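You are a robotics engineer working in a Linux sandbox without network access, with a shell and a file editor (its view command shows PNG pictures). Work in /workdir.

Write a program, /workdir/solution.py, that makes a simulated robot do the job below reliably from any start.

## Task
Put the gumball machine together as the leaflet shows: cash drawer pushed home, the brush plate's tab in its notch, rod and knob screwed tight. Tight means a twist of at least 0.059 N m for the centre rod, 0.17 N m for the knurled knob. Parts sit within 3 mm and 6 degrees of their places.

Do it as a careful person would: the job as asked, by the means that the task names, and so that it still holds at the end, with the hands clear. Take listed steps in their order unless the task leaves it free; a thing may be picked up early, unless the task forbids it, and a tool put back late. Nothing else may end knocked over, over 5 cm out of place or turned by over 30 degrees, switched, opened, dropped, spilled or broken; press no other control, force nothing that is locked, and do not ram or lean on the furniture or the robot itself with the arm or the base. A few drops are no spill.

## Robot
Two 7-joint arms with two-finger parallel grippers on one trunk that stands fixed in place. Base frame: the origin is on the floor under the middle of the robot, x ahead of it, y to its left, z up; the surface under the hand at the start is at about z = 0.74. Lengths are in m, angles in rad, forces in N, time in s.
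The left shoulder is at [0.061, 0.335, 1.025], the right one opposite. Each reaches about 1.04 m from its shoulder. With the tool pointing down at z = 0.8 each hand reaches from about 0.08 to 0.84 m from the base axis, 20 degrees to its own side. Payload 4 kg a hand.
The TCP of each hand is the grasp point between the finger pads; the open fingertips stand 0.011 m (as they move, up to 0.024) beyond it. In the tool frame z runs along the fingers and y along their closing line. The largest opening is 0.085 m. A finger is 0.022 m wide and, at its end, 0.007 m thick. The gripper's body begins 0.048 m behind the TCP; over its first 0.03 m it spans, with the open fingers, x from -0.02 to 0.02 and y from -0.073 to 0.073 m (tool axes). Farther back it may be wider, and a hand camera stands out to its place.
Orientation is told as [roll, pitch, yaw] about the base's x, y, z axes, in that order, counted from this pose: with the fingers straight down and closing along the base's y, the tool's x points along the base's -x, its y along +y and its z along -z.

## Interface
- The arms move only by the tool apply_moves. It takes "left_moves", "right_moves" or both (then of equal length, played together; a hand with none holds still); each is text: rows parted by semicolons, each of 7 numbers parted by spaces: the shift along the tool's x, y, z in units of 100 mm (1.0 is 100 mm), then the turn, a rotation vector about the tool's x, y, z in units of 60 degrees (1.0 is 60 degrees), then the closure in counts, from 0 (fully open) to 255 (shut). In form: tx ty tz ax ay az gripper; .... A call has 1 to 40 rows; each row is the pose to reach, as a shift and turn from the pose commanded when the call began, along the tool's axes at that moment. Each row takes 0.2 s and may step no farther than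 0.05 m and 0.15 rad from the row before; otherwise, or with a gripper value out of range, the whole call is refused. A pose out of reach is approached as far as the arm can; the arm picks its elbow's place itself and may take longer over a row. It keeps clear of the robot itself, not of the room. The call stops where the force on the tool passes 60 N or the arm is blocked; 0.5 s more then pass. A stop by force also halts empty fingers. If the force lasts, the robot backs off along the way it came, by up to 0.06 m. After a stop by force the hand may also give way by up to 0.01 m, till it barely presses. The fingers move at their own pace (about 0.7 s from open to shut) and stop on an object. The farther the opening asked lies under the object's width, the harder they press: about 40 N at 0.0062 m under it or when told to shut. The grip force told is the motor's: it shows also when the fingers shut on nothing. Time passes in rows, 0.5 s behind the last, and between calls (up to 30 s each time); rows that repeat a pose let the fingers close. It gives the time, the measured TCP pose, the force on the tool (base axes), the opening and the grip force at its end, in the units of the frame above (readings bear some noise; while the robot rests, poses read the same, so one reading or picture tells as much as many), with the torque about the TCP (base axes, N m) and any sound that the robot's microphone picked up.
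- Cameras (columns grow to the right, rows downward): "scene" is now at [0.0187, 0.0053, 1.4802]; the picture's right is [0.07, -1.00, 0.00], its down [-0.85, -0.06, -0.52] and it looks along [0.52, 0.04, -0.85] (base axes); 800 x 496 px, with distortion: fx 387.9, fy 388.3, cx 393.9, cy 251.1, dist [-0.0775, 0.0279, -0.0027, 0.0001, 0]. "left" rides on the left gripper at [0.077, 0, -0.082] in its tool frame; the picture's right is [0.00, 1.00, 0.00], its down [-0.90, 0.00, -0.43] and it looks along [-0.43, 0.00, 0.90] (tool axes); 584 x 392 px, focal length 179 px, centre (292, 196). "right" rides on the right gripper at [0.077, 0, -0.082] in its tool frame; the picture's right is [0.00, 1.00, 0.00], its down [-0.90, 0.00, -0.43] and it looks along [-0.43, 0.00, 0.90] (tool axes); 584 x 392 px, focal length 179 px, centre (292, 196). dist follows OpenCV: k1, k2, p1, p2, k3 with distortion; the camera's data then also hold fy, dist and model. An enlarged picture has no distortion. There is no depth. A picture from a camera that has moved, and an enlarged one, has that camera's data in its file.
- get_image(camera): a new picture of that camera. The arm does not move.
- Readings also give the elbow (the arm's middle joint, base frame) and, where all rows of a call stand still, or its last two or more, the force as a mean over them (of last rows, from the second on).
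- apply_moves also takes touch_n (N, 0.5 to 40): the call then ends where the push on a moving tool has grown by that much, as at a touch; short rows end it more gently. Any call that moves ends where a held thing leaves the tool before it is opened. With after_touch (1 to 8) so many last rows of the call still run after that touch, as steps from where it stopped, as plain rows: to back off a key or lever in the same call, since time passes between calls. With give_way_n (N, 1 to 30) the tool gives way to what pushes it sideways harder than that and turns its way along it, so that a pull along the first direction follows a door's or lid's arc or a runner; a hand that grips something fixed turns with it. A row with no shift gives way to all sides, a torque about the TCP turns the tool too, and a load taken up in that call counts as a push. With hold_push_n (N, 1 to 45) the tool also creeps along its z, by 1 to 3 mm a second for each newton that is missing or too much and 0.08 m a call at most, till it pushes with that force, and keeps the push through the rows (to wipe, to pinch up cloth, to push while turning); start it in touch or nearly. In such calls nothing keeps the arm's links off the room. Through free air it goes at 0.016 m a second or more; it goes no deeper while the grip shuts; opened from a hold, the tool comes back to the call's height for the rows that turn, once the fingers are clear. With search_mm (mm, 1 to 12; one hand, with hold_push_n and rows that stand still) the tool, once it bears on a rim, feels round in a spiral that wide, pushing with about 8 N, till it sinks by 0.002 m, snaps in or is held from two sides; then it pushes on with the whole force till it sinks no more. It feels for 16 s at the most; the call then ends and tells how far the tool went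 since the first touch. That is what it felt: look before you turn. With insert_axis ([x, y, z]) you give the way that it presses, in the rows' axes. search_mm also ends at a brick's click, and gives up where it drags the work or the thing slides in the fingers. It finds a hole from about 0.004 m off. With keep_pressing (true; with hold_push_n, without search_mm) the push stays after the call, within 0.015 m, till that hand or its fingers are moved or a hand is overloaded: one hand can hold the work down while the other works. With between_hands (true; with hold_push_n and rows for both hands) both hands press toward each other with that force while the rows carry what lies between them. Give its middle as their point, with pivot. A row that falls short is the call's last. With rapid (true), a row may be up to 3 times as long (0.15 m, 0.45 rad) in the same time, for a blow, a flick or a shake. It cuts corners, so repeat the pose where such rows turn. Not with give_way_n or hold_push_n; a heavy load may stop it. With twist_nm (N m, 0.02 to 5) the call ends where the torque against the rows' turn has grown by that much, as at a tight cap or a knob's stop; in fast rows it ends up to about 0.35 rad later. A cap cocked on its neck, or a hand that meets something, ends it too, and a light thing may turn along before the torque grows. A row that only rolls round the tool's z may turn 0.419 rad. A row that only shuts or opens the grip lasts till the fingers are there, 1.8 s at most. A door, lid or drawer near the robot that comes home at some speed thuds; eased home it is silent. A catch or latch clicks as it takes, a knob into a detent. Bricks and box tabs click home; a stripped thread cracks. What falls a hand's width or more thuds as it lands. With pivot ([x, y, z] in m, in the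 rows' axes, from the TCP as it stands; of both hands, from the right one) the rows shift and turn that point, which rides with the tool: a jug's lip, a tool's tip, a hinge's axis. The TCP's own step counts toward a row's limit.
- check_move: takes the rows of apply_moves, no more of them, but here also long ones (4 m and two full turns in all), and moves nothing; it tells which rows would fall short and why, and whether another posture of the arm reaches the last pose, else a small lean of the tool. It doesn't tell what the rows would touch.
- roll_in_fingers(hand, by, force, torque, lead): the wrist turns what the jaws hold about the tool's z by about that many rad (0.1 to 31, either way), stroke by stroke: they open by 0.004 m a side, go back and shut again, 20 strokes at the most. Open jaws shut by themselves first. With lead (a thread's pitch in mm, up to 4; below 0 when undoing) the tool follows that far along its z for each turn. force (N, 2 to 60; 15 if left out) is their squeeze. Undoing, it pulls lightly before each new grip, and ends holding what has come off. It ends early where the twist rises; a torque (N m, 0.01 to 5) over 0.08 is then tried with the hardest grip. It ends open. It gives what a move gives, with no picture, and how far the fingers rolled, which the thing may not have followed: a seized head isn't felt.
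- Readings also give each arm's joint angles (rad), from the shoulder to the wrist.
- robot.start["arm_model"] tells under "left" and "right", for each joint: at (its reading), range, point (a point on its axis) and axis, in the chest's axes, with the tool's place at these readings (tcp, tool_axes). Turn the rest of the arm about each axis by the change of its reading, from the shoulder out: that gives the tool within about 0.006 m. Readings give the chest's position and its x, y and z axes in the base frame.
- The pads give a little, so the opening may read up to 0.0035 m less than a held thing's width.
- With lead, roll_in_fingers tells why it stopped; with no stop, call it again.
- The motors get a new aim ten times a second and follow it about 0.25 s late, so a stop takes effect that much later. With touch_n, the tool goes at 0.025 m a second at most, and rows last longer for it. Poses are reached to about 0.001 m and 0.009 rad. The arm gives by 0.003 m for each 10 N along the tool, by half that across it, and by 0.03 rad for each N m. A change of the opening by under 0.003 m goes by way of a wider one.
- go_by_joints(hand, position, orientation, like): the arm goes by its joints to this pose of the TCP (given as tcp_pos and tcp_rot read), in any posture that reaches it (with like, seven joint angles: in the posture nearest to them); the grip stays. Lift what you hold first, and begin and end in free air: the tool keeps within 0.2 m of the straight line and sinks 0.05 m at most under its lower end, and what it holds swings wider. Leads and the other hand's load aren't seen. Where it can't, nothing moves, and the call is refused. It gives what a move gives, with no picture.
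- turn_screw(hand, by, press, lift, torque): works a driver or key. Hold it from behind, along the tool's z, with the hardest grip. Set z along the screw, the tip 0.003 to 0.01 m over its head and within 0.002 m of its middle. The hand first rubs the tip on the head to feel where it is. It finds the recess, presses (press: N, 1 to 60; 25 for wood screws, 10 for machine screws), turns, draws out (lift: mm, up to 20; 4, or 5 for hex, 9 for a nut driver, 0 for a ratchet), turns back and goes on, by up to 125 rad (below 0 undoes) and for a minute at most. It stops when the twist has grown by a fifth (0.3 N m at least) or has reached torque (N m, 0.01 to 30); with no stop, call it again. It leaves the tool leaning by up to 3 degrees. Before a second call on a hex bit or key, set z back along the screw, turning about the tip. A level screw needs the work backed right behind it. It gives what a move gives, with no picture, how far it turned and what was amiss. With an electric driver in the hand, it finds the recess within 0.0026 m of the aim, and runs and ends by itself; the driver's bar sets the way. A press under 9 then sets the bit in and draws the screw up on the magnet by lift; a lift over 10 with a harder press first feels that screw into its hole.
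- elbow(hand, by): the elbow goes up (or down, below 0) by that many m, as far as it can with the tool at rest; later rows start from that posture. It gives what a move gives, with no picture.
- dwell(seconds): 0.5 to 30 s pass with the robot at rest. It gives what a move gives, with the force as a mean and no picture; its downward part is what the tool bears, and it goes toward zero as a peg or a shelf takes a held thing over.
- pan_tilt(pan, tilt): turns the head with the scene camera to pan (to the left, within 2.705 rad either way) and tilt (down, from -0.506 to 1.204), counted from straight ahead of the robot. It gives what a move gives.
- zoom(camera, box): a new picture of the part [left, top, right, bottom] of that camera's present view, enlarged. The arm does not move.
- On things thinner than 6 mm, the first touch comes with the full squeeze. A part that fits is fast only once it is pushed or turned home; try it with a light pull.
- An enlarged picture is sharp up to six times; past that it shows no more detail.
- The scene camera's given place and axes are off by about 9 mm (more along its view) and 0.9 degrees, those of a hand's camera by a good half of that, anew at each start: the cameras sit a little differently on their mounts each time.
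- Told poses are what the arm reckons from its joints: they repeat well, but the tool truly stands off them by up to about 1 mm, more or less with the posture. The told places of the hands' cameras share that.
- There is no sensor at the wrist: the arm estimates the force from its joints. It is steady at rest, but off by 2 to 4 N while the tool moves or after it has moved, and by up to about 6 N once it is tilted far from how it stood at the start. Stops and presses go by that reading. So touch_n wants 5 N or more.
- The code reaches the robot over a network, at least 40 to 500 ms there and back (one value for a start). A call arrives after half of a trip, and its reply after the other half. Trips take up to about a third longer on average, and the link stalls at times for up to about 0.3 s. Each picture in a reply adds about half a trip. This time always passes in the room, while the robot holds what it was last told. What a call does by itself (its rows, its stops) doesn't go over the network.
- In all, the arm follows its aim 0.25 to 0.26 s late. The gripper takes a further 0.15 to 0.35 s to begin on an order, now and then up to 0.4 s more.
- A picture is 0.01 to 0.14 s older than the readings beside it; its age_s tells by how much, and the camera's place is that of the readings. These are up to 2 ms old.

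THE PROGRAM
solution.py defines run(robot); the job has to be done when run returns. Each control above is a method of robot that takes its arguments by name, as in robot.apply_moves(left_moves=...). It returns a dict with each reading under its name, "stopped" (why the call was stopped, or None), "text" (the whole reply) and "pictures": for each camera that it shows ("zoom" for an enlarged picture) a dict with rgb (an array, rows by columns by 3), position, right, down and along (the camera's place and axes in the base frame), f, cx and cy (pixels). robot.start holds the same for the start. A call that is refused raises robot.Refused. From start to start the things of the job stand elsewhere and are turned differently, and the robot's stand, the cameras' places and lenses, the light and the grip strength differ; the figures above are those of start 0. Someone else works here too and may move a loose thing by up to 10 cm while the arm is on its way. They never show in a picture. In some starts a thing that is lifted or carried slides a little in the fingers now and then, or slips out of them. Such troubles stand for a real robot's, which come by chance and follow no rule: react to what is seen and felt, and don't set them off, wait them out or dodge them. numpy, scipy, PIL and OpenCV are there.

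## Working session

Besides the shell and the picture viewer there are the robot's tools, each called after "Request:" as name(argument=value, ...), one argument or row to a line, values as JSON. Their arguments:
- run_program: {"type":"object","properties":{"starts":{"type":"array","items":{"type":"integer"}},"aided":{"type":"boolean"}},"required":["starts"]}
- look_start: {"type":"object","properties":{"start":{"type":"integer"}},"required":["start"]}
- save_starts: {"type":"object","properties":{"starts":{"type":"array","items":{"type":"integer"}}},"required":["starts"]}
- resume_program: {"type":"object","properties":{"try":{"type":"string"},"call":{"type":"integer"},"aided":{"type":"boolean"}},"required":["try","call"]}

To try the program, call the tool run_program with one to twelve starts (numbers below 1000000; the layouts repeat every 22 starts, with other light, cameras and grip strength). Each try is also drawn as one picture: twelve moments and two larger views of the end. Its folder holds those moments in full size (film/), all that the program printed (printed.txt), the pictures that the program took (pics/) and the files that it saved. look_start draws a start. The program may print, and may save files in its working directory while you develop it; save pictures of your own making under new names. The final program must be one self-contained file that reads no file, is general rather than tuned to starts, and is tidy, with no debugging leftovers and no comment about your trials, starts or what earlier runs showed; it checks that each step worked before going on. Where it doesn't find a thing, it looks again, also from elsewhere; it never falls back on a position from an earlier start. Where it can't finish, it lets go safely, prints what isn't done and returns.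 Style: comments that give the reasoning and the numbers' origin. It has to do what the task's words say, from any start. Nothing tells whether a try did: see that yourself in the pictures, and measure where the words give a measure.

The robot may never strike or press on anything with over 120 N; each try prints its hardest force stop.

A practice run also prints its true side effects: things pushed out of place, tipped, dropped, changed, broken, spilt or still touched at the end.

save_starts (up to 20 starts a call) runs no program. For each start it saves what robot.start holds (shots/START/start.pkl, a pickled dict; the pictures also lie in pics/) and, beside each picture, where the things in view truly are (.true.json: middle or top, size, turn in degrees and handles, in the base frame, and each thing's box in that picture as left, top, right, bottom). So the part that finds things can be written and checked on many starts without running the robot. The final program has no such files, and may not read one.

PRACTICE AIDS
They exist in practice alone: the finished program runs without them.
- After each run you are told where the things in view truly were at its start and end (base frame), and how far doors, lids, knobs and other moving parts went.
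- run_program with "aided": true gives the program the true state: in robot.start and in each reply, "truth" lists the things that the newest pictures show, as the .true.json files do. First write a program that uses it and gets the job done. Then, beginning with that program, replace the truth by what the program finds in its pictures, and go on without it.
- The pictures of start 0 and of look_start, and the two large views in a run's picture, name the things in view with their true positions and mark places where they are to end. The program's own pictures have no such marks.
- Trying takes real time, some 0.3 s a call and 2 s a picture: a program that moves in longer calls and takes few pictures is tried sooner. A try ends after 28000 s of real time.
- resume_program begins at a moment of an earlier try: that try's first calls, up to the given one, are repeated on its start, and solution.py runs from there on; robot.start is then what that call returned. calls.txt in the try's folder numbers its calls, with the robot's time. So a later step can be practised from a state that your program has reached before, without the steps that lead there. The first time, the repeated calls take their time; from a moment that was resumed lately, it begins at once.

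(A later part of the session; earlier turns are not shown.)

```bash
cd /workdir; cat src/s3*.py src/s4*.py
```

```text
# ---------------------------------------------------------------- pictures

def ramp(value, low, high):
    return np.clip((value - low) / (high - low), 0, 1)


def camera_of(picture):
    return frame(picture['position'], np.array([picture['right'], picture['down'], picture['along']]).T)


def zoom_box(picture, camera, points):
    """The part of a camera's whole picture that shows these points, at most six times enlarged."""
    size = np.array(picture['rgb'].shape[1::-1])
    local = put(np.linalg.inv(camera), points)
    pixels = local[:, :2] / np.maximum(local[:, 2:], 0.02) * picture['f'] + [picture['cx'], picture['cy']]
    low, high = np.clip([pixels.min(axis=0), pixels.max(axis=0)], 0, size)
    extent = size * np.clip(((high - low) / size).max(), 1 / 6, 1)
    corner = np.clip((low + high - extent) / 2, 0, size - extent)
    return [int(value) for value in (*corner, *(corner + extent))]


class View:
    """A picture without distortion. mount corrects the told frame of its camera: a shift and a
    turn, both in the camera's axes."""

    def __init__(self, picture, told, mount):
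        self.rgb, self.told, self.focal = picture['rgb'], told, picture['f']
        self.centre = np.array([picture['cx'], picture['cy']]) - 0.5
        self.size = np.array(self.rgb.shape[1::-1])
        self.hidden = self.fingers = np.zeros(self.rgb.shape[:2], np.uint8)
        self.fields = {}
        self.remount(mount)

    def remount(self, mount):
        camera = self.told @ frame(mount[:3], spin(mount[3:]))
        self.eye, self.axes = camera[:3, 3], camera[:3, :3]

    def pixels(self, points):
        local = (points - self.eye) @ self.axes
        return local[..., :2] / np.maximum(local[..., 2:], 0.005) * self.focal + self.centre

    def scale(self, pose, points):
        """Pixels for each metre, at these points of a part."""
        middle = put(pose, points.sum(axis=0) / max(len(points), 1))
        return self.focal / max((middle - self.eye) @ self.axes[:, 2], 0.04)

    def inside(self, pixels):
        return ((pixels > 2) & (pixels < self.size - 3)).all(axis=-1)

    def sample(self, image, pixels):
        """The image's values at these pixels; 0 outside it."""
        u, v = np.moveaxis(np.rint(np.clip(pixels, 0, self.size - 1)).astype(int), -1, 0)
        return image[v, u] * self.inside(pixels)

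    def outline(self, pose, solids, margin=2):
        """A mask of what these convex solids cover."""
        mask = np.zeros_like(self.hidden)
        for solid in solids:
            hull = cv2.convexHull(np.clip(self.pixels(put(pose, solid)), -2e4, 2e4).astype(np.int32))
            cv2.fillConvexPoly(mask, hull, 1)
        return cv2.dilate(mask, np.ones((2 * margin + 1,) * 2, np.uint8))

    def hide(self, things):
        """From now on, these things (name: frame) and the fingers are left out of account."""
        self.hidden = self.fingers.copy()
        for name, pose in things.items():
            self.hidden |= self.outline(pose, SHAPES[name].solids)

    def focus(self, pose, things):
        """Hides what stands before this frame. The globe can be seen through."""
        eye = upright(self.eye)
        self.hide({name: other for name, other in things.items()
                   if name != 'globe' and apart(other, pose) > 0.03 and apart(other, eye) < apart(pose, eye)})

    @cached_property
    def channels(self):
        """Light and two hues. Logarithms make contrasts independent of the light. Red counts
        double: glass and chrome differ from the green table by little else."""
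        red, green, blue = np.log(self.rgb.astype(np.float32) + 16).transpose(2, 0, 1)
        return np.dstack([(red + green + blue) / 3, 2 * (red - green), blue - green])

    @cached_property
    def colours(self):
        """How much each pixel belongs to each class of colour, from 0 to 1. All is taken against
        the table's own colour, which takes out the light and the camera's cast."""
        smooth = cv2.GaussianBlur(self.channels, (0, 0), 1.2)
        greenness = -smooth[..., 1] / 2 - smooth[..., 2]
        table = np.median(smooth[greenness > 0.7 * np.percentile(greenness, 97)], axis=0)
        light, red, blue = (smooth - table).transpose(2, 0, 1)
        red = red / 2
        other = ramp(np.hypot(red, blue), 0.06, 0.14)
        pale = other * ramp(-red, -0.75, -0.6) * ramp(blue, -0.1, 0.0)
        return dict(other=other, pale=pale, glass=ramp(red + blue, 0.03, 0.12),
                    red=ramp(red, 0.8, 1.0),
                    wood=ramp(red, 0.4, 0.5) * ramp(-blue, 0.0, 0.1) * ramp(-red, -1.1, -0.9),
                    black=pale * ramp(-light, 0.3, 0.6),
                    white=pale * ramp(light, 0.05, 0.25))

    def field(self, blur):
        """The edges at this scale, as complex numbers: the size tells how clear an edge is (0 to
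        1), the phase is twice its normal's angle, so it doesn't matter which side is lighter."""
        blur = 2 ** (round(2 * np.log2(max(blur, 1))) / 2)
        if blur not in self.fields:
            smooth = cv2.GaussianBlur(self.channels, (0, 0), blur)
            gx, gy = (cv2.Sobel(smooth, -1, i, 1 - i, scale=blur / 8) for i in (1, 0))
            xx, yy, xy = (gx * gx).sum(axis=2), (gy * gy).sum(axis=2), (gx * gy).sum(axis=2)
            peak = cv2.dilate(xx + yy, np.ones((2 * int(blur) + 1,) * 2, np.uint8))
            grain = 3 * np.median((xx + yy)[::4, ::4]) + 0.012 ** 2
            self.fields[blur] = (xx - yy + 2j * xy) / (peak + grain)
        return self.fields[blur]

    def project(self, shape, pose):
        """The shape's visible edge points (own frame), their pixels and the edges' normals."""
        points, directions = shape.edges(pose, self.eye)
        pixels = self.pixels(put(pose, points))
        along = self.pixels(put(pose, points + 1e-4 * directions)) - pixels
        normals = along[:, ::-1] * [1, -1] / (norm(along, axis=1, keepdims=True) + 1e-9)
        return points, pixels, normals

    def search(self, shape, poses, shifts, step):
        """The best of these frames with any of these shifts, which lie a step apart."""
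        best, field = (-np.inf, poses[0]), None
        for pose in poses:
            points, _, normals = self.project(shape, pose)
            if field is None:
                field = self.field(0.7 * step * self.scale(pose, points))
            pixels = self.pixels(put(pose, points) + shifts[:, None])
            clear = (self.sample(field, pixels) * (normals @ [1, -1j]) ** 2).real
            score = ((clear - 0.2) * self.sample(1 - self.hidden, pixels)).sum(axis=1)
            if score.max() > best[0]:
                best = (score.max(), moved(pose, np.r_[shifts[score.argmax()], 0, 0, 0]))
        return best[1]

    def clearness(self, shape, pose):
        """For each edge point of the shape: how clear its edge is, and whether it is in sight."""
        points, pixels, normals = self.project(shape, pose)
        shown = self.sample(1 - self.hidden, pixels)
        field = self.field(0.5 * MM * self.scale(pose, points))
        return (self.sample(field, pixels) * (normals @ [1, -1j]) ** 2).real * shown, shown

    def match(self, shape, pose):
        """How clearly the picture shows the shape's edges there, and what share of them it could
        show; both from 0 to 1."""
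        clear, shown = self.clearness(shape, pose)
        return clear.sum() / max(shown.sum(), 12) / shape.faint, shown.mean()

    def evidence(self, shape, pose):
        """An edge that shows speaks for the frame, one that should and doesn't against it."""
        clear, shown = self.clearness(shape, pose)
        return (clear - 0.25 * shown).sum()

    def best(self, shape, poses):
        return max(poses, key=lambda pose: self.evidence(shape, pose))

    def snap(self, shape, pose, reach):
        """For the shape's edge points, the clearest edges within reach: points, pixels, normals."""
        points, pixels, normals = self.project(shape, pose)
        keep = self.sample(1 - self.hidden, pixels) > 0
        points, pixels, normals = points[keep], pixels[keep], normals[keep]
        if not len(points):
            return points, pixels, normals
        reach = max(reach * self.scale(pose, points), 1.5)
        across = np.arange(-np.ceil(reach) - 1.5, np.ceil(reach) + 1.6, 0.5)
        profile = 0
        for along in (-3, -1.5, 0, 1.5, 3):
            grid = ((pixels + along * normals[:, ::-1] * [1, -1])[:, None]
                    + across[:, None] * normals[:, None]).astype(np.float32)
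            profile = profile + cv2.remap(self.channels, grid[..., 0], grid[..., 1], cv2.INTER_LINEAR,
                                          borderMode=cv2.BORDER_REPLICATE) / 5
        slope = norm(profile[:, 4:] + profile[:, 3:-1] - profile[:, 1:-3] - profile[:, :-4], axis=2)
        across = across[2:-2]
        left, middle, right = slope[:, :-2], slope[:, 1:-1], slope[:, 2:]
        peaks = np.sqrt(middle) * ((middle >= left) & (middle > right) & (middle > 0.03))
        peaks *= np.exp(-(across[1:-1] / reach) ** 2)
        pick = np.arange(len(points)), peaks.argmax(axis=1)
        bend = np.minimum(left[pick] - 2 * middle[pick] + right[pick], -1e-6)
        offset = across[1:-1][pick[1]] + 0.25 * (left[pick] - right[pick]) / bend
        keep = peaks[pick] > 0
        return points[keep], (pixels + offset[:, None] * normals)[keep], normals[keep]

    def misses(self, pose, snapped):
        """By how many mm the shape's edges miss the snapped ones."""
        points, pixels, normals = snapped
        miss = ((self.pixels(put(pose, points)) - pixels) * normals).sum(axis=1)
        return miss / (self.scale(pose, points) * MM)

    def fit(self, shape, pose, freedom, reaches=(2.5, 1.5, 0.8, 0.6)):
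        """The frame that lays the shape's edges on the picture's. freedom: the directions, as rows
        of shift and turn, in which it may change."""
        # Unknowns of like size: 1 is a mm, or a turn that moves the part's rim by about that.
        freedom = np.asarray(freedom, float) * [MM, MM, MM, 0.02, 0.02, 0.02]
        for reach in reaches:
            snapped = self.snap(shape, pose, reach * MM)
            if len(snapped[0]) < 8:
                break
            change = solve(lambda x: self.misses(moved(pose, x @ freedom), snapped),
                           len(freedom), reach / 3)
            pose = moved(pose, change @ freedom)
        return pose


def solve(misses, count, tolerance):
    """Least squares from zero, with little weight on misses far over the tolerance. A weak pull
    toward zero keeps unknowns at rest that the picture doesn't tell."""
    return least_squares(lambda x: np.r_[misses(x), 0.03 * x], np.zeros(count), loss='cauchy',
                         f_scale=tolerance, xtol=1e-4, ftol=1e-5, max_nfev=30).x


SLIDE, TURN, LIFT, LEAN = np.eye(6)[[0, 1]], np.eye(6)[[5]], np.eye(6)[[2]], np.eye(6)[[3, 4]]


# ---------------------------------------------------------------- finding things

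CELL = 0.004
CELLS = np.stack(np.meshgrid(np.arange(0.1, 1.3, CELL), np.arange(-0.9, 0.9, CELL), [TABLE],
                             indexing='ij'), axis=-1)[:, :, 0]


def lookup(chart, points):
    """The values that a chart over CELLS has under these points."""
    index = np.rint((points[..., :2] - CELLS[0, 0, :2]) / CELL).astype(int)
    index = np.clip(index, 0, np.array(chart.shape) - 1)
    return chart[index[..., 0], index[..., 1]]


def disc(radius):
    size = 2 * round(radius / CELL) + 1
    return cv2.getStructuringElement(cv2.MORPH_ELLIPSE, (size, size))


def depth_in(mask):
    """How far each cell lies inside the mask; below 0 outside."""
    inner, outer = (cv2.distanceTransform(m.astype(np.uint8), cv2.DIST_L2, 5) for m in (mask, ~mask))
    return (inner - outer) * CELL


class Table:
    """Charts of the table, from a picture of the scene camera.

    top:  how far a cell lies inside the free table top.
    room: how far it is from anything tall. Whatever ends the view of the green top (leaflet,
          cartons, wall) counts as tall, and so does all that is behind it.
    backdrop: the top with its notches closed, for a part not yet found may have cut those.
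    """

    def __init__(self, view, parts):
        pixels = view.pixels(CELLS)
        green = view.sample(view.colours['other'] < 0.5, pixels).astype(np.uint8)
        count, labels = cv2.connectedComponents(cv2.morphologyEx(green, cv2.MORPH_OPEN, disc(0.008)))
        if count < 2:
            raise GiveUp('the table is not in sight')
        green = labels == 1 + np.bincount(labels[labels > 0] - 1).argmax()
        hull = cv2.fillConvexPoly(np.zeros(green.shape, np.uint8),
                                  cv2.convexHull(cv2.findNonZero(green.astype(np.uint8))), 1) > 0
        offset = (CELLS - view.eye)[..., :2]
        distance = norm(offset, axis=2)
        ray = np.rint((np.arctan2(offset[..., 1], offset[..., 0]) + np.pi) / 0.012).astype(int)
        far = np.full(ray.max() + 1, distance[green].min() + 0.1)
        np.maximum.at(far, ray[green], distance[green])
        # Where a part ends the view, the table goes on as far as on both sides of it.
        covered = sum((view.outline(pose, SHAPES[name].solids, 6) for name, pose in parts.items()),
                      view.fingers) > 0
        cut = view.sample(covered, pixels) & (abs(distance - far[ray]) < 0.01)
        clear = np.setdiff1d(np.arange(len(far)), ray[cut])
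        for i in np.unique(ray[cut]):
            after = np.searchsorted(clear, i)
            far[i] = max(far[i], far[clear[max(after - 1, 0):after + 1]].min())
        low = distance <= far[ray]
        for name, pose in parts.items():
            low |= norm((CELLS - pose[:3, 3])[..., :2], axis=2) < SHAPES[name].radius
        self.top, self.room = depth_in(hull & low), depth_in(low)
        self.backdrop = cv2.morphologyEx((self.top > 0.006).astype(np.uint8), cv2.MORPH_CLOSE, disc(0.1))


def steps(span, step):
    return np.arange(-round(span / step), round(span / step) + 1) * step


def settle_on(view, shape, pose, span, turn=0.1, lift=0.0):
    """The frame of a part that is known to within span, turn and lift. Its lean stays."""
    period, radius = shape.period, shape.radius
    if abs(pose[2, 2]) < np.cos(TIPPED):
        period, radius = 2 * np.pi, max(radius, shape.height / 2)
    fine = min(1.5 * MM, radius / 8)
    for step in sorted({max(min(span / 6, radius / 4), fine), fine}, reverse=True):
        poses = [turned(pose, put(pose, shape.middle), t * UP) for t in steps(min(period / 2, turn), step / radius)]
        shifts = np.array(list(product(steps(span, step), steps(span, step), steps(lift, 0.004))))
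        pose = view.search(shape, poses, shifts, step)
        span, turn = 1.4 * step, 1.4 * step / radius
    return view.fit(shape, pose, np.r_[SLIDE, TURN[:period > 0], LIFT[:lift > 0]])


def loosened(view, shape, pose):
    """The frame with any height and lean, if the picture speaks for that: the part may rest on
    something, or be caught on its way down."""
    middle = put(pose, shape.middle)
    leans = [np.zeros(3), *(lean * unit(way) for lean in steps(0.4, 0.1)[5:] for way in np.arange(12) * np.pi / 6)]
    ray = (view.eye - middle) / (view.eye - middle)[2]
    shifts = np.array([[x, y, 0] + z * ray for x, y, z in
                       product(steps(0.003, 0.0015), steps(0.003, 0.0015), steps(0.008, 0.004) + 0.004)])
    starts = (pose, view.search(shape, [turned(pose, middle, lean) for lean in leans], shifts, 0.0015))
    # A round part's turn about its own axis doesn't show, and is left alone.
    freedom = np.r_[SLIDE, LIFT, np.c_[np.zeros((3, 3)), pose[:3, :3].T][:3 if shape.period else 2]]
    free = view.best(shape, (view.fit(shape, start, freedom) for start in starts))
    differs = free[:3, 2] @ pose[:3, 2] < np.cos(LEVEL) or put(free, shape.middle)[2] - middle[2] > 0.002
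    return free if differs and view.evidence(shape, free) > 1.1 * max(view.evidence(shape, pose), 0) + 2 else pose


def locate(view, shape, guess, span, lift=0.0):
    """The frame of a part whose turn is unknown."""
    pose = settle_on(view, shape, guess, span, np.inf)
    poses = [pose]
    if shape.flip:
        poses.append(pose @ upright((2 * shape.flip * MM, 0), np.pi, 0))
    if shape.flip or lift:
        poses = [settle_on(view, shape, pose, 0.005, lift=lift) for pose in poses]
    return view.best(shape, poses)


def locate_fallen(view, shape, ground, span):
    """The frame of a part that lies in an unknown way on about this piece of ground."""
    return view.best(shape, (loosened(view, shape, locate(view, shape, ground @ rest, span)) for rest in shape.rests))


def turned_to_fit(view, shape, pose):
    """The frame with its turn searched anew: a small thing like the plate's tab only counts once
    the place is exact."""
    turns = steps(shape.period / 2, 1.5 * MM / shape.radius)
    pose = view.search(shape, [pose @ upright((0, 0), turn, 0) for turn in turns], np.zeros((1, 3)), 1.5 * MM)
    return view.fit(shape, pose, np.r_[SLIDE, TURN])


def front_of(view, body):
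    """The body's frame with its four sides told apart, or None if the view doesn't tell. Seen from
    above, the chrome coin handle stands out before the table, which shows on both its flanks."""
    chrome = view.colours['other'] * (1 - view.colours['red'])
    sides, signs = [body @ upright((0, 0), i * np.pi / 2, 0) for i in range(4)], np.full(4, np.nan)
    for i, side in enumerate(sides):
        handle, flanks = (view.project(shape, side)[1] for shape in (HANDLE, FLANKS))
        if view.sample(1 - view.fingers, handle).sum() > 10:
            signs[i] = view.sample(chrome, handle).mean() - view.sample(chrome, flanks).sum() / max(len(flanks), 5)
    likely, possible = np.flatnonzero(signs > 0.55), np.flatnonzero(~(signs < 0.2))
    return next((sides[found[0]] for found in (likely, possible) if len(found) == 1), None)


def candidates(view, name, table, rest):
    """Frames where the picture may show this part resting so, with their matches. Patches of the
    part's colour and size are proposed, and the edges decide."""
    shape = SHAPES[name]
    radius, height = np.array(shape.patch) * MM
    height = put(rest, height * UP)[2]
    raised = CELLS + height * UP
    behind = view.eye + (raised - view.eye) * (view.eye[2] - TABLE) / (view.eye[2] - TABLE - height)
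    colour = view.sample(view.colours[shape.colour] * (1 - view.hidden), view.pixels(raised))
    colour = (colour * lookup(table.backdrop, behind)).astype(np.float32)
    inner, outer = (cv2.filter2D(colour, -1, disc(r) / disc(r).sum()) for r in (radius, 1.6 * radius))
    score = cv2.GaussianBlur(inner - 0.6 * outer, (0, 0), 1)
    peaks = np.argwhere((score == cv2.dilate(score, disc(0.7 * radius)))
                        & (score > max(0.3 * score.max(), 0.05)))
    found = []
    for i, j in sorted(peaks, key=lambda at: -score[at[0], at[1]])[:3 if shape.period else 7]:
        span = 0.036 if name == 'rod' else max(0.5 * shape.radius, 0.01)
        pose = locate(view, shape, upright(CELLS[i, j]) @ rest, span)
        found.append((view.match(shape, pose)[0], pose))
    return found
```

```bash
cd /workdir; cat src/s5*.py
```

```text
# ---------------------------------------------------------------- the arms
# A hand's pose is (x, y, z, heading, tilt, cant). With no tilt and cant the fingers point down,
# and the heading is the way from the TCP to the hand's camera. A tilt swings the fingers toward
# the camera's side, a cant sideways. Changing the heading alone keeps a held part level.

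UPPER_ARM, FOREARM, HAND = 0.4208, 0.3143, 0.3095   # from the arm's model
STRETCH = 0.718                                     # shoulder to wrist; the straight arm has 0.735


def tool_frame(pose):
    c, s = np.cos(pose[3]), np.sin(pose[3])
    return frame(pose[:3], np.array([[c, s, 0], [s, -c, 0], [0, 0, -1]]) @ spin([pose[5], pose[4], 0]))


def pose_of(tool, heading):
    """The pose of this tool frame, with its heading within half a turn of the given one."""
    heading += wrap(np.arctan2(tool[1, 0] + tool[0, 1], tool[0, 0] - tool[1, 1]) - heading)
    level = tool_frame([0, 0, 0, heading, 0, 0])
    cant, tilt, _ = Rotation.from_matrix(level[:3, :3].T @ tool[:3, :3]).as_rotvec()
    return np.r_[tool[:3, 3], heading, tilt, cant]


def shifted(pose, shift):
    return np.r_[pose[:3] + shift, pose[3:]]


def backed(pose, distance):
    """The pose, drawn back along the fingers."""
    return shifted(pose, -distance * tool_frame(pose)[:3, 2])


def look_pose(point, heading, tilt, height):
    """The pose, this high over the point, whose camera has the point clear of the fingers:
    0.27 rad from their direction."""
    camera = 0.077 * np.array([np.cos(tilt), np.sin(tilt)]) + 0.082 * np.array([-np.sin(tilt), np.cos(tilt)])
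    ahead = camera[0] + (height + camera[1]) * np.tan(tilt - 0.27)
    return np.r_[point - ahead * unit(heading) + height * UP, heading, tilt, 0]


def between(a, b, step, turn):
    """Even steps from pose a to pose b, without a."""
    count = max(1, int(np.ceil(max(norm((b - a)[:3]) / step, norm((b - a)[3:]) / turn))))
    return [a + (b - a) * (i + 1) / count for i in range(count)]


def fingertip(opening):
    """How far the fingertips stand beyond the TCP. They swing on links 57 mm long."""
    return np.sqrt(0.05715 ** 2 - (opening / 2 - 0.0055) ** 2) - 0.0324


def finger_solids(opening):
    """What of the hand its camera sees: pads, fingers, links and palm, in the tool's frame."""
    half, tip = opening / 2 / MM, fingertip(opening) / MM
    right = [corners(-12, 12, half - 1.2, half + 8, tip - 38, tip + 0.5),
             corners(-14, 14, half + 5, half + 19, tip - 60, tip - 17),
             np.r_[corners(-20, 20, half - 1, half + 32, tip - 44, tip - 42), corners(-20, 20, 5, 75, -62, -58)]]
    return [solid * MM for solid in (*right, *(solid * [1, -1, 1] for solid in right),
                                     corners(-38, 38, -40, 40, -85, -48))]


def hand_lumps(opening):
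    """The hand as lumps (x, y, z, level radius, half height) in the tool's frame."""
    half, tip = opening / 2 / MM, fingertip(opening) / MM
    right = [(6, half + 4, tip - 6, 7), (-6, half + 4, tip - 6, 7), (0, half + 8, tip - 28, 13),
             (0, half + 14, tip - 55, 20), (0, 53, -58, 21), (0, 22, -68, 21), (52, 22, -150, 26)]
    middle = [(0, 0, -116, 39), (0, 0, -170, 48), (0, 0, -240, 50),     # palm and wrist
              (90, 0, -94, 20), (62, 0, -95, 16), (-38, 0, -98, 18)]    # camera, bracket, plug
    lumps = np.array(right + [(x, -y, z, r) for x, y, z, r in right] + middle) * MM
    return lumps[:, [0, 1, 2, 3, 3]]


class Arm:
    """One arm, its hand and the hand's camera."""

    def __init__(self, robot, side):
        self.robot, self.side = robot, side
        self.sign = 1 if side == 'left' else -1
        self.shoulder = np.array([0.061, 0.335 * self.sign, 1.025])
        # High, and out of the scene camera's view and the other arm's way.
        self.parking = np.array([0.67, 0.32 * self.sign, 1.24, 0, 0.7, 0])
        self.read(robot.start)
        self.pose = self.real       # as commanded
        self.closure = 0
        self.whole_picture = robot.start['pictures'][side]
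        self.camera = np.linalg.inv(self.tool) @ camera_of(self.whole_picture)
        self.mount = np.zeros(6)
        self.calibrated = False
        self.load = None            # the name of the part in the fingers,
        self.held = None            # and its frame in the tool's
        self.exit = []              # the poses that lead out of a tight place

    def read(self, reply):
        turn = Rotation.from_euler('xyz', reply[self.side + '_tcp_rot']).as_matrix()
        self.tool = frame(reply[self.side + '_tcp_pos'], turn @ np.diag([-1.0, 1, -1]))
        self.opening = reply[self.side + '_opening']
        # The last joint is mid-range when the camera is on the far side, so it tells the winding.
        self.real = pose_of(self.tool, self.azimuth(self.tool[:3, 3])
                            - self.sign * reply[self.side + '_joint angles'][6])

    def azimuth(self, point):
        return np.arctan2(point[1] - self.shoulder[1], point[0] - self.shoulder[0])

    def pose_for(self, part, held):
        """The pose that brings a part, held so, to this frame."""
        return pose_of(part @ np.linalg.inv(held), self.azimuth(part[:3, 3]))

    def wrist(self, pose):
        """The wrist as seen from the shoulder, and the least and greatest level distance that it
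        can have at its height. Nearer in, the upper arm would stand upright and flip over."""
        wrist = backed(pose, HAND)[:3] - self.shoulder
        least = UPPER_ARM * np.sin(0.2) + np.sqrt(max(
            FOREARM ** 2 - (UPPER_ARM * np.cos(0.2) - wrist[2]) ** 2, 0.2 ** 2))
        return wrist, least, np.sqrt(max(STRETCH ** 2 - wrist[2] ** 2, least ** 2))

    def reaches(self, pose):
        """Whether the arm takes this pose with some way left in every joint."""
        wrist, least, most = self.wrist(pose)
        azimuth = np.arctan2(wrist[1], wrist[0])
        if not least - MM <= norm(wrist[:2]) <= most + MM or abs(pose[3] - azimuth) > 2.55:
            return False
        slope = np.arctan2(wrist[2], norm(wrist[:2])) - np.arccos(
            (FOREARM ** 2 + wrist @ wrist - UPPER_ARM ** 2) / (2 * FOREARM * norm(wrist)))
        forearm = np.cos(slope) * unit(azimuth) + np.sin(slope) * UP
        return 0.3 < np.arccos(np.clip(forearm @ tool_frame(pose)[:3, 2], -1, 1)) < 1.95

    def in_reach(self, pose):
        """The pose, shifted toward the shoulder or away from it as far as the reach demands."""
        wrist, least, most = self.wrist(pose)
        distance = norm(wrist[:2])
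        return shifted(pose, wrist * [1, 1, 0] * (np.clip(distance, least, most) / distance - 1))

    def play(self, poses, **options):
        """One row for each pose. Returns why the arm stopped short, or None."""
        while poses:
            # A call has 40 rows at most, and its turns stay under half a turn to be unambiguous.
            count = next((i for i, pose in enumerate(poses[:40]) if abs(pose[3] - self.pose[3]) > 2.8), 40)
            batch, poses = poses[:count], poses[count:]
            back = np.linalg.inv(tool_frame(self.pose))
            rows = []
            for pose in batch:
                change = back @ tool_frame(pose)
                row = np.r_[change[:3, 3] * 10, Rotation.from_matrix(change[:3, :3]).as_rotvec() * 3 / np.pi]
                rows.append(' '.join(f'{value:.5f}' for value in row) + f' {self.closure}')
            reply = self.robot.apply_moves(**{self.side + '_moves': ';'.join(rows)}, **options)
            self.read(reply)
            stopped, off = reply['stopped'], self.real - batch[-1]
            # After a stop or a push, the commanded pose has followed the hand.
            self.pose = self.real if stopped or 'hold_push_n' in options else batch[-1]
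            # Dragging the body bends the arm by nearly 1 cm; more than that is a fault.
            if 'hold_push_n' not in options and (norm(off[:3]) > 0.015 or norm(off[3:]) > 0.08):
                stopped = stopped or 'it fell short'
            if self.load and 'left the tool' in (stopped or ''):
                self.read(self.robot.dwell(seconds=1))      # the fingers close on what is left
            if self.load and self.opening < GRIPS[self.load].width / 3:
                name, self.load = self.load, None
                raise Setback(f'the {name} has slipped out of the fingers', name, self.tool @ self.held)
            if stopped:
                return stopped
        return None

    def move(self, *goals, speed=0.15, touch=0):
        """Goes straight from goal to goal. With touch (N), returns whether it met something."""
        poses = [self.pose]
        for goal in goals:
            poses += between(poses[-1], goal, speed * 0.2, 0.13)
        stopped = self.play(poses[1:], **({'touch_n': touch} if touch else {}))
        if stopped and not touch:
            raise Setback(f'the {self.side} arm was stopped: {stopped}')
        return bool(stopped)

    def leave(self):
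        """Backs out of a tight place."""
        way, self.exit = self.exit, []
        self.move(*way, speed=0.08)

    def press(self, poses, force, **options):
        """Plays these poses while it pushes straight down."""
        down = [round(float(value), 4) for value in -self.tool[2, :3]]
        self.play(poses, hold_push_n=force, insert_axis=down, **options)

    def set_fingers(self, opening):
        """A count of closure is 0.335 mm."""
        self.closure = int(np.clip(round((0.0853 - opening) / 0.000335), 0, 255))
        self.play([self.pose])

    def release(self, opening):
        self.load = None
        self.set_fingers(opening)

    def roll(self, angle, torque):
        """Screws with the fingers. Returns how far they turned, and whether the twist was reached."""
        self.load = None
        reply = self.robot.roll_in_fingers(hand=self.side, by=angle, force=15, torque=torque,
                                           lead=float(np.copysign(PITCH / MM, angle)))
        self.read(reply)
        self.pose = self.real
        self.closure = int(np.clip(round((0.0853 - self.opening) / 0.000335), 0, 255))
        return reply['fingers rolled'], 'twist' in (reply['stopped'] or '')

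    def view(self, points):
        """An enlarged picture of these points. The camera's frame is taken from the hand's at
        rest, so that what is measured in it goes with the poses that the hand is sent to."""
        self.read(self.robot.dwell(seconds=0.5))
        told = self.tool @ self.camera
        box = zoom_box(self.whole_picture, told @ frame(self.mount[:3], spin(self.mount[3:])), points)
        view = View(self.robot.zoom(camera=self.side, box=box)['pictures']['zoom'], told, self.mount)
        view.hidden = view.fingers = view.outline(self.tool, finger_solids(self.opening))
        return view

    def shadow(self, view, tool):
        """A mask of what the held part hides in a view, with the tool at this frame."""
        return view.outline(tool @ self.held, SHAPES[self.load].solids if self.load != 'globe' else [])

    def would_see(self, pose, shape, place):
        """The share of a shape's edges that would show past fingers and load from this pose."""
        tool = tool_frame(pose)
        view = View(self.whole_picture, tool @ self.camera, self.mount)
        view.hidden = view.outline(tool, finger_solids(self.opening)) | self.shadow(view, tool)
        return view.sample(1 - view.hidden, view.project(shape, place)[1]).mean()
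```

```bash
cd /workdir; cat src/s6*.py
```

```text
# ---------------------------------------------------------------- planning

ORDER = ('drawer', 'wheel', 'plate', 'rod', 'globe', 'ring', 'lid', 'knob')

# How a part is gripped: its width there, and the opening to come with; the height of the lowest
# corner of the fingertips, and the middle of the contact, in the part's frame; the headings, as
# first and step from the part's x, or None for any; the greatest tilt with which it is mounted.
Grip = namedtuple('Grip', 'width opening low point headings lean')
GRIPS = dict(
    body=Grip(0.014, 0.036, 0.086, (0, 0, 0.094), None, 0.3),                   # by its post
    drawer=Grip(0.013, 0.034, 0.004, (0.0445, 0, 0.012), (0, np.pi), 0.3),      # by its handle
    wheel=Grip(0.024, 0.044, 0.013, (0, 0, 0.020), None, 0.3),                  # by the hubs,
    plate=Grip(0.033, 0.050, 0.0045, (0, 0, 0.010), (0, np.pi / 2), 0.15),      # clear of the springs
    rod=Grip(0.012, 0.040, 0.074, (0, 0, 0.092), (np.pi / 2, np.pi / 3), 0.6),  # across the flats
    globe=Grip(0.052, 0.076, 0.102, (0, 0, 0.108), None, 0.3),                  # by its neck
    ring=Grip(0.060, 0.080, 0.002, (0, 0, 0.008), None, 0.15),
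    lid=Grip(0.022, 0.042, 0.0175, (0, 0, 0.022), None, 0.15),                  # by its boss
    knob=Grip(0.0245, 0.046, 0.004, (0, 0, 0.009), None, 0.0))

# Heights of a part's foot over the body's, found by touch: when home, and when it hovers clear of
# the stud that it goes over. Rod and knob bear on their threads this much above home.
SEAT = dict(drawer=0.012, wheel=0.078, plate=0.089, rod=0.104, globe=0.094, ring=0.1975, lid=0.205, knob=0.231)
HOVER = dict(drawer=0.020, wheel=0.122, plate=0.122, rod=0.150, globe=0.250, ring=0.248, lid=0.248, knob=0.248)
THREAD = dict(rod=0.006, knob=0.006)
PITCH = 0.001
STROKE = 0.8        # how far the wrist turns at a stroke when the fingers screw
# The drawer's middle before the body's axis: hovering clear of the plinth, with its end on the
# plinth's lip, far enough in to stay when let go, and home.
DRAWER_CLEAR, DRAWER_LIP, DRAWER_IN, DRAWER_HOME = 0.120, 0.1055, 0.050, 0.0242
BACK = 0.075        # a hand comes from this far behind its grip, where its camera sees all the part
RAISE = 0.035       # a part is lifted straight up by this, which also frees the rod from its peg
TILTS = (0, 0.15, -0.15, 0.3, -0.3, 0.45, 0.6, 0.75)
SLANTS = (0.65, -0.65, 0.92, -0.92, 1.12, -1.12)

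Plan = namedtuple('Plan', 'cost arm grip goal')     # goal: the frame that the part is carried to


def seat_of(name, body, height=None, out=DRAWER_HOME, yaw=0.0):
    """A part's frame on the body, home unless told otherwise."""
    return body @ upright((out * (name == 'drawer'), 0), yaw, SEAT[name] if height is None else height)


def landing_of(name, body, yaw=0.0):
    """A part's frame when it has been lowered onto the body, and is not yet screwed."""
    return seat_of(name, body, SEAT[name] + THREAD.get(name, 0), yaw=yaw)


def standoff(tilt):
    """How far out on the drawer's handle a leaning finger has to go to keep off the drawer's
    front, which stands 13 mm over the handle's middle."""
    return max(0.013 * abs(np.tan(tilt)) + 0.012 / np.cos(tilt) - 0.0135, 0)


def grip_pose(name, part, heading, tilt, beside=np.inf):
    """The pose that grips a standing part. The pads are 22 mm wide, so a tilt lowers one of their
    corners. That one is kept at its height, and brought toward the middle of the contact. The
    other stays within beside of the part's axis."""
    grip, slope = GRIPS[name], abs(tilt)
    height = grip.low + 0.011 * np.sin(slope)
    x, ahead = 0, min(0.009 * np.sin(slope), beside - 0.011 * np.cos(slope))
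    if name == 'drawer':
        x, ahead = grip.point[0] + standoff(tilt), (grip.point[2] - height) * np.tan(slope)
    tips = put(part, np.array([x, 0, height])) + np.sign(tilt) * ahead * unit(heading)
    return backed(np.r_[tips, heading, tilt, 0], fingertip(grip.width))


def grip_poses(name, part, azimuth, lean):
    """The poses that grip a part as it is, tilted against its axis by lean at the most."""
    grip, shape, fall = GRIPS[name], SHAPES[name], lean_of(part)
    if fall > np.pi - TIPPED:       # on its head, it is gripped as though that were its foot
        part = turned(part, put(part, shape.middle), np.pi * part[:3, 1])
    headings = azimuth - yaw_of(part) + steps(2.4, 0.3)
    if TIPPED < lean_of(part):
        headings = np.arctan2(part[2, 1], part[2, 0]) + np.array([0, np.pi])
    elif grip.headings:
        headings = grip.headings[0] + np.arange(0, 6.28, grip.headings[1])
    # A part that has tipped over is gripped so that the hand clears the table before and after
    # it has turned the part by a quarter.
    tilts, beside = (SLANTS, shape.radius - 0.0015) if fall > TIPPED else (TILTS, np.inf)
    return [pose_of(part @ tool_frame(grip_pose(name, np.eye(4), heading, tilt, beside)), azimuth)
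            for heading, tilt in product(headings, tilts)
            if abs(tilt) <= lean and (name != 'drawer' or standoff(tilt) < 0.01)]


def rise_of(name, part):
    """How far a part is lifted straight up. One that has tipped over needs room to swing."""
    return RAISE + GRIPS[name].point[2] * (lean_of(part) > TIPPED)


def part_lumps(name, pose):
    """A part as flat lumps along its foot."""
    lumps = []
    for x, y, length, width, rounding, _ in SHAPES[name].columns:
        short = max(min(length, width), 0.008 * (length > 0))
        spots = product(*(np.linspace(-1, 1, 2 * int(np.ceil(size / 0.03)) + 1) * size if size > 0 else [0]
                          for size in (length - short, width - short)))
        lumps += [(x + u, y + v, 0, rounding + 1.25 * short, 0) for u, v in spots]
    return placed(pose, np.array(lumps))


def placed(pose, lumps):
    return np.c_[put(pose, lumps[:, :3]), lumps[:, 3:]]


def along(poses, lumps):
    """The lumps of a hand and its load, at each of these poses."""
    return np.array([placed(tool_frame(pose), lumps) for pose in poses])


def laden(name, held):
    return np.r_[hand_lumps(GRIPS[name].width), part_lumps(name, held)]


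def gaps(lumps, things):
    """For each pose's lumps, how far they keep from these things (name: frame) or over them."""
    least = np.full(lumps.shape[:-2], 1.0)
    for name, pose in things.items():
        columns = SHAPES[name].columns
        local = put(np.linalg.inv(pose), lumps[..., None, :3])
        beside = norm(np.maximum(abs(local[..., :2] - columns[:, :2]) - columns[:, 2:4], 0), axis=-1)
        beyond = np.maximum(local[..., 2] - columns[:, 5], -local[..., 2])
        gap = np.maximum(beside - columns[:, 4] - lumps[..., 3:4], beyond - lumps[..., 4:])
        least = np.minimum(least, gap.min(axis=(-2, -1)))
    return least


def without(things, *names):
    return {name: pose for name, pose in things.items() if name not in names}


def around(things, name, pose):
    """The things that a hand at this part has to keep clear of: not those that it sits on."""
    return {other: place for other, place in things.items()
            if other != name and (name == 'drawer' or apart(place, pose) > 0.03)}


def cheapest(plans):
    return min(plans, key=lambda plan: plan.cost, default=None)


def ranked(plans):
    """The plans that are possible, the best first."""
    return sorted((plan for plan in plans if plan.cost < np.inf), key=lambda plan: plan.cost)


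def distinct(plans, by_heading):
    """The first of these plans for each arm and tilt, and for each heading too if asked."""
    firsts = {}
    for plan in plans:
        firsts.setdefault((plan.arm.side, round(plan.grip[4], 2), round(plan.grip[3], 2) * by_heading), plan)
    return list(firsts.values())


def best_of(plans):
    return next(iter(ranked(plans)), None)


class Planner:
    """Chooses grips, places and ways. things always maps names to frames."""

    def __init__(self, arms, table):
        self.arms, self.table = arms, table

    def room(self, lumps):
        return (lookup(self.table.room, lumps) - lumps[..., 3]).min(axis=-1)

    def price(self, arm, poses, lumps, things):
        """What speaks against these poses: little room, tilt, a wound wrist. Infinite if they
        are out of reach or touch something."""
        if not all(arm.reaches(pose) for pose in poses):
            return np.inf
        swept = along(poses, lumps)
        # The chart of tall things errs on the safe side: the leaflet leans away.
        gap = min(gaps(swept, things).min(), self.room(swept).min() + 0.005)
        # The fingers may come near the table, the rest of the hand may not.
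        over = swept[..., 2] - swept[..., 4] - TABLE - 0.005 * (swept[..., 4] > 0.015)
        if gap < 0.004 or over[swept[..., 4] > 0].min() < 0:
            return np.inf
        return (40 * max(0.022 - gap, 0) + abs(poses[0][4]) + 2 * abs(poses[0][5])
                + 0.05 * (poses[0][3] - arm.azimuth(poses[0])) ** 2)

    def lookouts(self, point, things, arms=None):
        """Plans to look at this point from above all loose things, each from another side; the
        best first."""
        plans = []
        for arm, turn in product(arms or self.arms, (0, 0.7, -0.7)):
            poses = [look_pose(point, arm.azimuth(point) + turn, tilt, max(z - point[2], 0.1))
                     for tilt, z in product((0.25, 0.5, 0.7, 0.9), (0.94, 1.03))]
            unparking = 0.1 * np.allclose(arm.pose, arm.parking)
            plans.append(cheapest(Plan(self.price(arm, [pose], hand_lumps(0.085), things) + pose[2] + unparking,
                                       arm, pose, None) for pose in poses))
        return ranked(plans)

    def sighting(self, arm, hover, base, things):
        """A pose near the hovering one, from which the camera sees the base past the held part."""
        lumps, others, options = laden(arm.load, arm.held), without(things, arm.load), []
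        for back, side, rise in product((0.045, 0.025), (0, 0.08, -0.08, 0.14, -0.14), (0.005, 0.04, 0.08)):
            shift = rise * UP - back * unit(hover[3]) + side * unit(hover[3] + np.pi / 2)
            pose = shifted(hover, shift)
            if self.price(arm, [pose], lumps, others) < np.inf:
                hidden = 1 - arm.would_see(pose, MOUNTED[base], things[base])
                options.append(Plan(norm(shift) + hidden ** 3, arm, pose, None))
        return cheapest(options).grip if options else hover

    def screwing(self, name, things):
        """A plan to turn a part that sits on its thread, with room for the wrist's strokes."""
        part, plans = things[name], []
        for arm, turn in product(self.arms, steps(1.5, 0.5)):
            poses = [grip_pose(name, part, arm.azimuth(part[:3, 3]) + turn + stroke, 0)
                     for stroke in (0, -STROKE, STROKE)]
            cost = self.price(arm, poses, hand_lumps(GRIPS[name].opening), around(things, name, part))
            plans.append(Plan(cost, arm, poses[0], None))
        return best_of(plans)

    def grips(self, name, part, things, lean=np.inf):
        """The ways to pick this part up, the best first."""
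        grip, plans = GRIPS[name], []
        lumps = np.r_[hand_lumps(grip.opening), hand_lumps(grip.width)]
        for arm in self.arms:
            for pose in grip_poses(name, part, arm.azimuth(part[:3, 3]), lean):
                poses = [pose, backed(pose, BACK / 2), backed(pose, BACK), shifted(pose, rise_of(name, part) * UP)]
                cost = self.price(arm, poses, lumps, around(things, name, part))
                # With a finger between its springs, the plate has little play.
                cost += 0.7 * (name == 'plate' and abs(wrap(pose[3] - yaw_of(part), np.pi)) < 0.1)
                plans.append(Plan(cost, arm, pose, None))
        return ranked(plans)

    def mounting(self, arm, name, held, things):
        """The cheapest way for this arm to mount a part that it holds so: cost and hovering frame."""
        body = things['body']
        if name == 'drawer':
            stops = [seat_of(name, body, HOVER[name], DRAWER_CLEAR), seat_of(name, body, out=DRAWER_LIP),
                     seat_of(name, body, out=0.08), seat_of(name, body, out=DRAWER_IN)]
            poses = [arm.pose_for(stop, held) for stop in stops]
            poses.append(shifted(poses[0], 0.05 * UP))
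            cost = max(self.price(arm, poses, hand_lumps(GRIPS[name].opening), without(things, name)),
                       self.price(arm, poses, laden(name, held), without(things, name, 'body')))
            # From behind the handle, the camera sees little of the drawer.
            return cost + 0.4 * (held[0, 0] > 0), stops[0]
        yaws = [0.0]
        if name != 'plate':
            yaws = (arm.azimuth(body[:3, 3]) - arm.pose_for(body, held)[3]) + np.array([0, 0.5, -0.5, 1, -1, 1.6, -1.6])
        beside = around(things, name, body)
        options = []
        for yaw in yaws:
            stops = [seat_of(name, body, height, yaw=yaw) for height in (HOVER[name], SEAT[name])]
            poses = [arm.pose_for(stop, held) for stop in stops]
            options.append((self.price(arm, poses, hand_lumps(GRIPS[name].opening), beside), stops[0]))
            if options[-1][0] < abs(poses[0][4]) + 0.05:
                break
        return min(options, key=lambda option: option[0])

    def direct(self, name, part, things):
        """The best plan to pick the part up and mount it in one go, or None."""
        plans = []
        # A round part can be mounted with any heading, so one grip for each arm and tilt will do.
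        for plan in distinct(self.grips(name, part, things, GRIPS[name].lean), name in ('drawer', 'plate')):
            cost, goal = self.mounting(plan.arm, name, np.linalg.inv(tool_frame(plan.grip)) @ part, things)
            plans.append(plan._replace(cost=plan.cost + cost, goal=goal))
        return best_of(plans)

    def nominal(self, arm, name, part, tilt):
        """Whether the arm reaches a part at this frame with its camera on the far side."""
        return arm.reaches(grip_pose(name, part, arm.azimuth(part[:3, 3]), tilt))

    def mounters(self, name, body):
        """The arms and tilts that reach over the body with this part."""
        over = body @ upright((0, 0), z=HOVER[name] + 0.004)
        return [(arm, tilt) for arm, tilt in product(self.arms, TILTS)
                if 0 <= tilt <= GRIPS[name].lean and self.nominal(arm, name, over, tilt)]

    def spots(self, name, things):
        """Places on the table for a part, and how much room it has at each."""
        radius = SHAPES[name].radius
        spots = CELLS[::5, ::5][self.table.top[::5, ::5] > radius + 0.02]
        lumps = np.c_[spots, np.tile([radius, 0], (len(spots), 1))][:, None]
        return spots, np.minimum(gaps(lumps, things), lookup(self.table.room, spots) - radius - 0.01)

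    def placings(self, arm, name, held, spot, things, axes):
        """Plans to set a part, held so, down at this spot, leaning as with these axes; the best
        first."""
        rest, plans = SHAPES[name].laid(axes), []
        unturned = arm.pose_for(upright(spot) @ rest, held)[3]
        for turn in (0, 0.6, -0.6, 1.2, -1.2, 1.8, -1.8, 2.4, -2.4):
            goal = upright(spot, arm.azimuth(spot) + turn - unturned) @ rest
            pose = arm.pose_for(goal, held)
            poses = [pose, backed(pose, BACK), shifted(pose, RAISE * UP)]
            plans.append(Plan(self.price(arm, poses, hand_lumps(GRIPS[name].opening), things), arm, pose, goal))
        return ranked(plans)

    def refuge(self, arm, things, taken):
        """A plan to be rid of the held part, as it was and near where it came from, but not at
        the places taken."""
        name, others = arm.load, without(things, arm.load)
        axes = things[name][:3, :3] if lean_of(things[name]) > TIPPED else np.eye(3)
        spots, free = self.spots(name, others)
        for place in taken:
            free[norm(spots - place, axis=1) < 0.12] = 0
        cost = norm(spots - things[name][:3, 3], axis=1) + 12 * np.maximum(0.05 - free, 0)
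        plans = (best_of(self.placings(arm, name, arm.held, spots[i], others, axes))
                 for i in np.argsort(cost) if free[i] > 0.012)
        return next(filter(None, plans), None)

    def aside(self, name, things, lanes, site):
        """A plan to stand the part clear of the lanes, if possible where it can be mounted from
        once the body is at the site. A part on its head is laid on its side first."""
        part, shape, others = things[name], SHAPES[name], without(things, name)
        spots, free = self.spots(name, others)
        free = np.minimum(free, self.spots(name, {'body': site})[1] - 0.01)
        if len(lanes):
            beside = norm(spots[:, None, :2] - lanes[:, :2], axis=2) - lanes[:, 3] - shape.radius
            free = np.minimum(free, np.maximum(beside, lanes[:, 2] - lanes[:, 4] - TABLE - shape.height).min(axis=1))
        # A spot is good if it is near, roomy and at an easy reach for an arm that can mount the part.
        helpers = [arm for arm, _ in self.mounters(name, site)] or self.arms
        strain = np.min([abs(norm(spots[:, :2] - arm.shoulder[:2], axis=1) - 0.53) for arm in helpers], axis=0)
        way = norm(spots[:, :2] - part[:2, 3], axis=1)
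        cost = way + 12 * np.maximum(0.05 - free, 0) + 6 * np.maximum(strain - 0.11, 0)
        grips = distinct(self.grips(name, part, things), bool(GRIPS[name].headings))
        grips = [plan for plan in grips if plan.cost < grips[0].cost + 0.5][:8]
        # What blocks the drawer now is cleared away before its turn.
        later = {'body': site} if len(lanes) else {**others, 'body': site}
        plans, stopgap = [], None
        for i in [i for i in np.argsort(cost) if free[i] > 0.022]:
            if plans and cost[i] + grips[0].cost > cheapest(plans).cost or len(plans) > 5:
                break
            for plan in grips:
                tool, axes, on_head = tool_frame(plan.grip), np.eye(3), lean_of(part) > np.pi - TIPPED
                if on_head:
                    axes = spin(-np.sign(plan.grip[4]) * np.pi / 2 * tool[:3, 1]) @ part[:3, :3]
                placings = self.placings(plan.arm, name, np.linalg.inv(tool) @ part, spots[i], others, axes)
                for placing in placings[:None if GRIPS[name].headings or on_head else 1]:
                    option = plan._replace(cost=plan.cost + placing.cost + cost[i], goal=placing.goal)
                    stopgap = stopgap or (option if way[i] > 0.04 and not on_head else None)
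                    onward = (best_of(self.grips(name, placing.goal, later)) if on_head
                              else self.direct(name, placing.goal, later))
                    if onward:
                        plans.append(option._replace(cost=option.cost + onward.cost))
        return cheapest(plans) or stopgap

    def pushing(self, things):
        """A plan for shut fingertips to push the drawer home; its pose is the one at the end."""
        drawer, plans = seat_of('drawer', things['body']), []
        out = drawer[:3, 0]
        for arm, side, tilt in product(self.arms, (0, np.pi), TILTS[:6]):
            azimuth = arm.azimuth(drawer[:3, 3])
            pose = grip_pose('drawer', drawer, azimuth + wrap(yaw_of(drawer) + side - azimuth), tilt)
            # From the grip on the handle to behind it: its last 7.5 mm, half a pad, and what a
            # tilt brings forward of the pad over the handle's height.
            pose = shifted(pose, out * (0.0075 + 0.011 / np.cos(tilt) + 0.007 * abs(np.tan(tilt)) - standoff(tilt)))
            poses = [pose, shifted(pose, 0.036 * out), shifted(pose, 0.036 * out + 0.06 * UP)]
            plans.append(Plan(self.price(arm, poses, hand_lumps(0.0), without(things, 'drawer')), arm, pose, None))
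        return best_of(plans)

    def drawer_lane(self, fixed):
        """The cost and the lumps of the easiest way to put the drawer in, or None."""
        drawer, options = seat_of('drawer', fixed['body']), []
        push = self.pushing(fixed)
        for arm, side, tilt in product(self.arms if push else (), (0, np.pi), TILTS[:5]):
            held = np.linalg.inv(tool_frame(grip_pose('drawer', drawer, yaw_of(drawer) + side, tilt))) @ drawer
            options.append((self.mounting(arm, 'drawer', held, fixed)[0], arm, held))
        cost, arm, held = min(options, key=lambda option: option[0], default=(np.inf, None, None))
        if cost == np.inf:
            return None
        poses = [arm.pose_for(seat_of('drawer', fixed['body'], out=out), held)
                 for out in np.linspace(DRAWER_IN, DRAWER_CLEAR, 4)]
        lumps = np.r_[hand_lumps(GRIPS['drawer'].opening), part_lumps('drawer', held)]
        return cost + push.cost, np.vstack([*along(poses, lumps), *along([push.grip], hand_lumps(0.0))])

    def site(self, things):
        """Where the body is to stand. Returns its frame, the lanes that its way there and the
        drawer's need, and the parts in those. Each part to be handled twice costs 1."""
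        body = things['body']
        fixed = {name: things[name] for name in ('block', 'rod') if name in things}
        loose = without(things, 'body', *fixed)
        picks = {name: {(arm, tilt) for arm, tilt in product(self.arms, TILTS)
                        if self.nominal(arm, name, moved(things[name], np.r_[RAISE * UP, 0, 0, 0]), tilt)}
                 for name in ORDER[1:] if name in things}
        options = []
        for shift in product(steps(0.24, 0.02), steps(0.24, 0.02), [0]):
            site, way = moved(body, np.r_[shift, 0, 0, 0]), norm(shift)
            if way and (way < 0.025 or lookup(self.table.top, site[:3, 3]) < 0.09
                        or lookup(self.table.room, site[:3, 3]) < 0.13):
                continue
            # A slid body ends a few mm off its aim, so it is aimed well inside the reach.
            spare = moved(site, np.r_[0.012 * unit(0.0) * bool(way), 0, 0, 0])
            able = {name: set(self.mounters(name, spare)) for name in ORDER[1:]}
            if not all(able.values()) or 'rod' in picks and not able['rod'] & picks['rod']:
                continue
            track = np.vstack([part_lumps('body', moved(body, np.r_[np.array(shift) * share, 0, 0, 0]))
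                               for share in np.linspace(0.3, 1, 2 + int(way / 0.03))])[:None if way else 0]
            if way and gaps(track, fixed) < 0.008:
                continue
            blockers = {name for name in loose if way and gaps(track, {name: loose[name]}) < 0.008}
            twice = {name for name in picks if not able[name] & picks[name]}
            options.append((0.7 * bool(way) + 6 * way, blockers, twice, site, track))
        best = None
        for cost, blockers, twice, site, track in sorted(options, key=lambda o: o[0] + len(o[1] | o[2])):
            if best and cost + len(blockers | twice) > best[0]:
                break
            lane = self.drawer_lane({**fixed, 'body': site})
            if lane:
                blockers = blockers | {name for name in without(loose, 'drawer')
                                       if gaps(lane[1], {name: loose[name]}) < 0.01}
                cost += lane[0] + len(blockers | twice)
                if not best or cost < best[0]:
                    best = (cost, site, np.r_[track, lane[1]], sorted(blockers))
        if not best:
            raise GiveUp('there is no place for the body where the hands can work on it')
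        return best[1:]

    def route(self, arm, goal, lumps, things, least):
        """Poses that lead up, over and down to the goal: as low as the things allow, but at
        least this high. Near tall things the hand turns on a detour toward the robot."""
        def polar(pose):
            azimuth = arm.azimuth(pose)
            return np.r_[norm(pose[:2] - arm.shoulder[:2]), azimuth / 2, pose[2], pose[3] - azimuth, pose[4:]]

        def plain(pose):
            return np.r_[arm.shoulder[:2] + pose[0] * unit(2 * pose[1])[:2], pose[2], pose[3] + 2 * pose[1], pose[4:]]

        start, end = polar(arm.pose), polar(goal)
        best = None
        for height, detour in product(np.arange(least, 1.2, 0.025), (0, 0.5, 1)):
            up, over = (np.r_[pose[:2], max(pose[2], height), pose[3:]] for pose in (start, end))
            place = (up[:3] + over[:3]) / 2
            place[:2] += detour * (np.array([0.5, -0.2 * arm.sign]) - place[:2])
            stops = [start, up, *([np.r_[place, up[3:]], np.r_[place, over[3:]]] if detour else []), over, end]
            poses = [arm.pose] + [arm.in_reach(plain(pose)) for a, b in zip(stops, stops[1:]) if norm(b - a) > 1e-4
                                  for pose in between(a, b, 0.022, 0.09)] + [goal]
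            swept = along(poses, lumps)
            way = np.r_[0, np.cumsum(norm(np.diff(poses, axis=0)[:, :2], axis=1))]
            lacks = []
            for gap in (gaps(swept, things), self.room(swept)):
                # Near its ends, a way needs no more room than they have.
                need = np.minimum(0.022, np.minimum(gap[0] + way / 3, gap[-1] + (way[-1] - way) / 3) - 0.003)
                lacks.append(max((need - gap).max(), 0))
            cost = 50 * lacks[0] + 10 * lacks[1] + height + 0.05 * detour
            if not best or cost < best[0]:
                best = (cost, lacks[0], poses[1:])
            if best[0] <= height + 0.025:
                break
        if best[1] > 0.012:
            raise Setback(f'the {arm.side} hand has no free way')
        return best[2]
```

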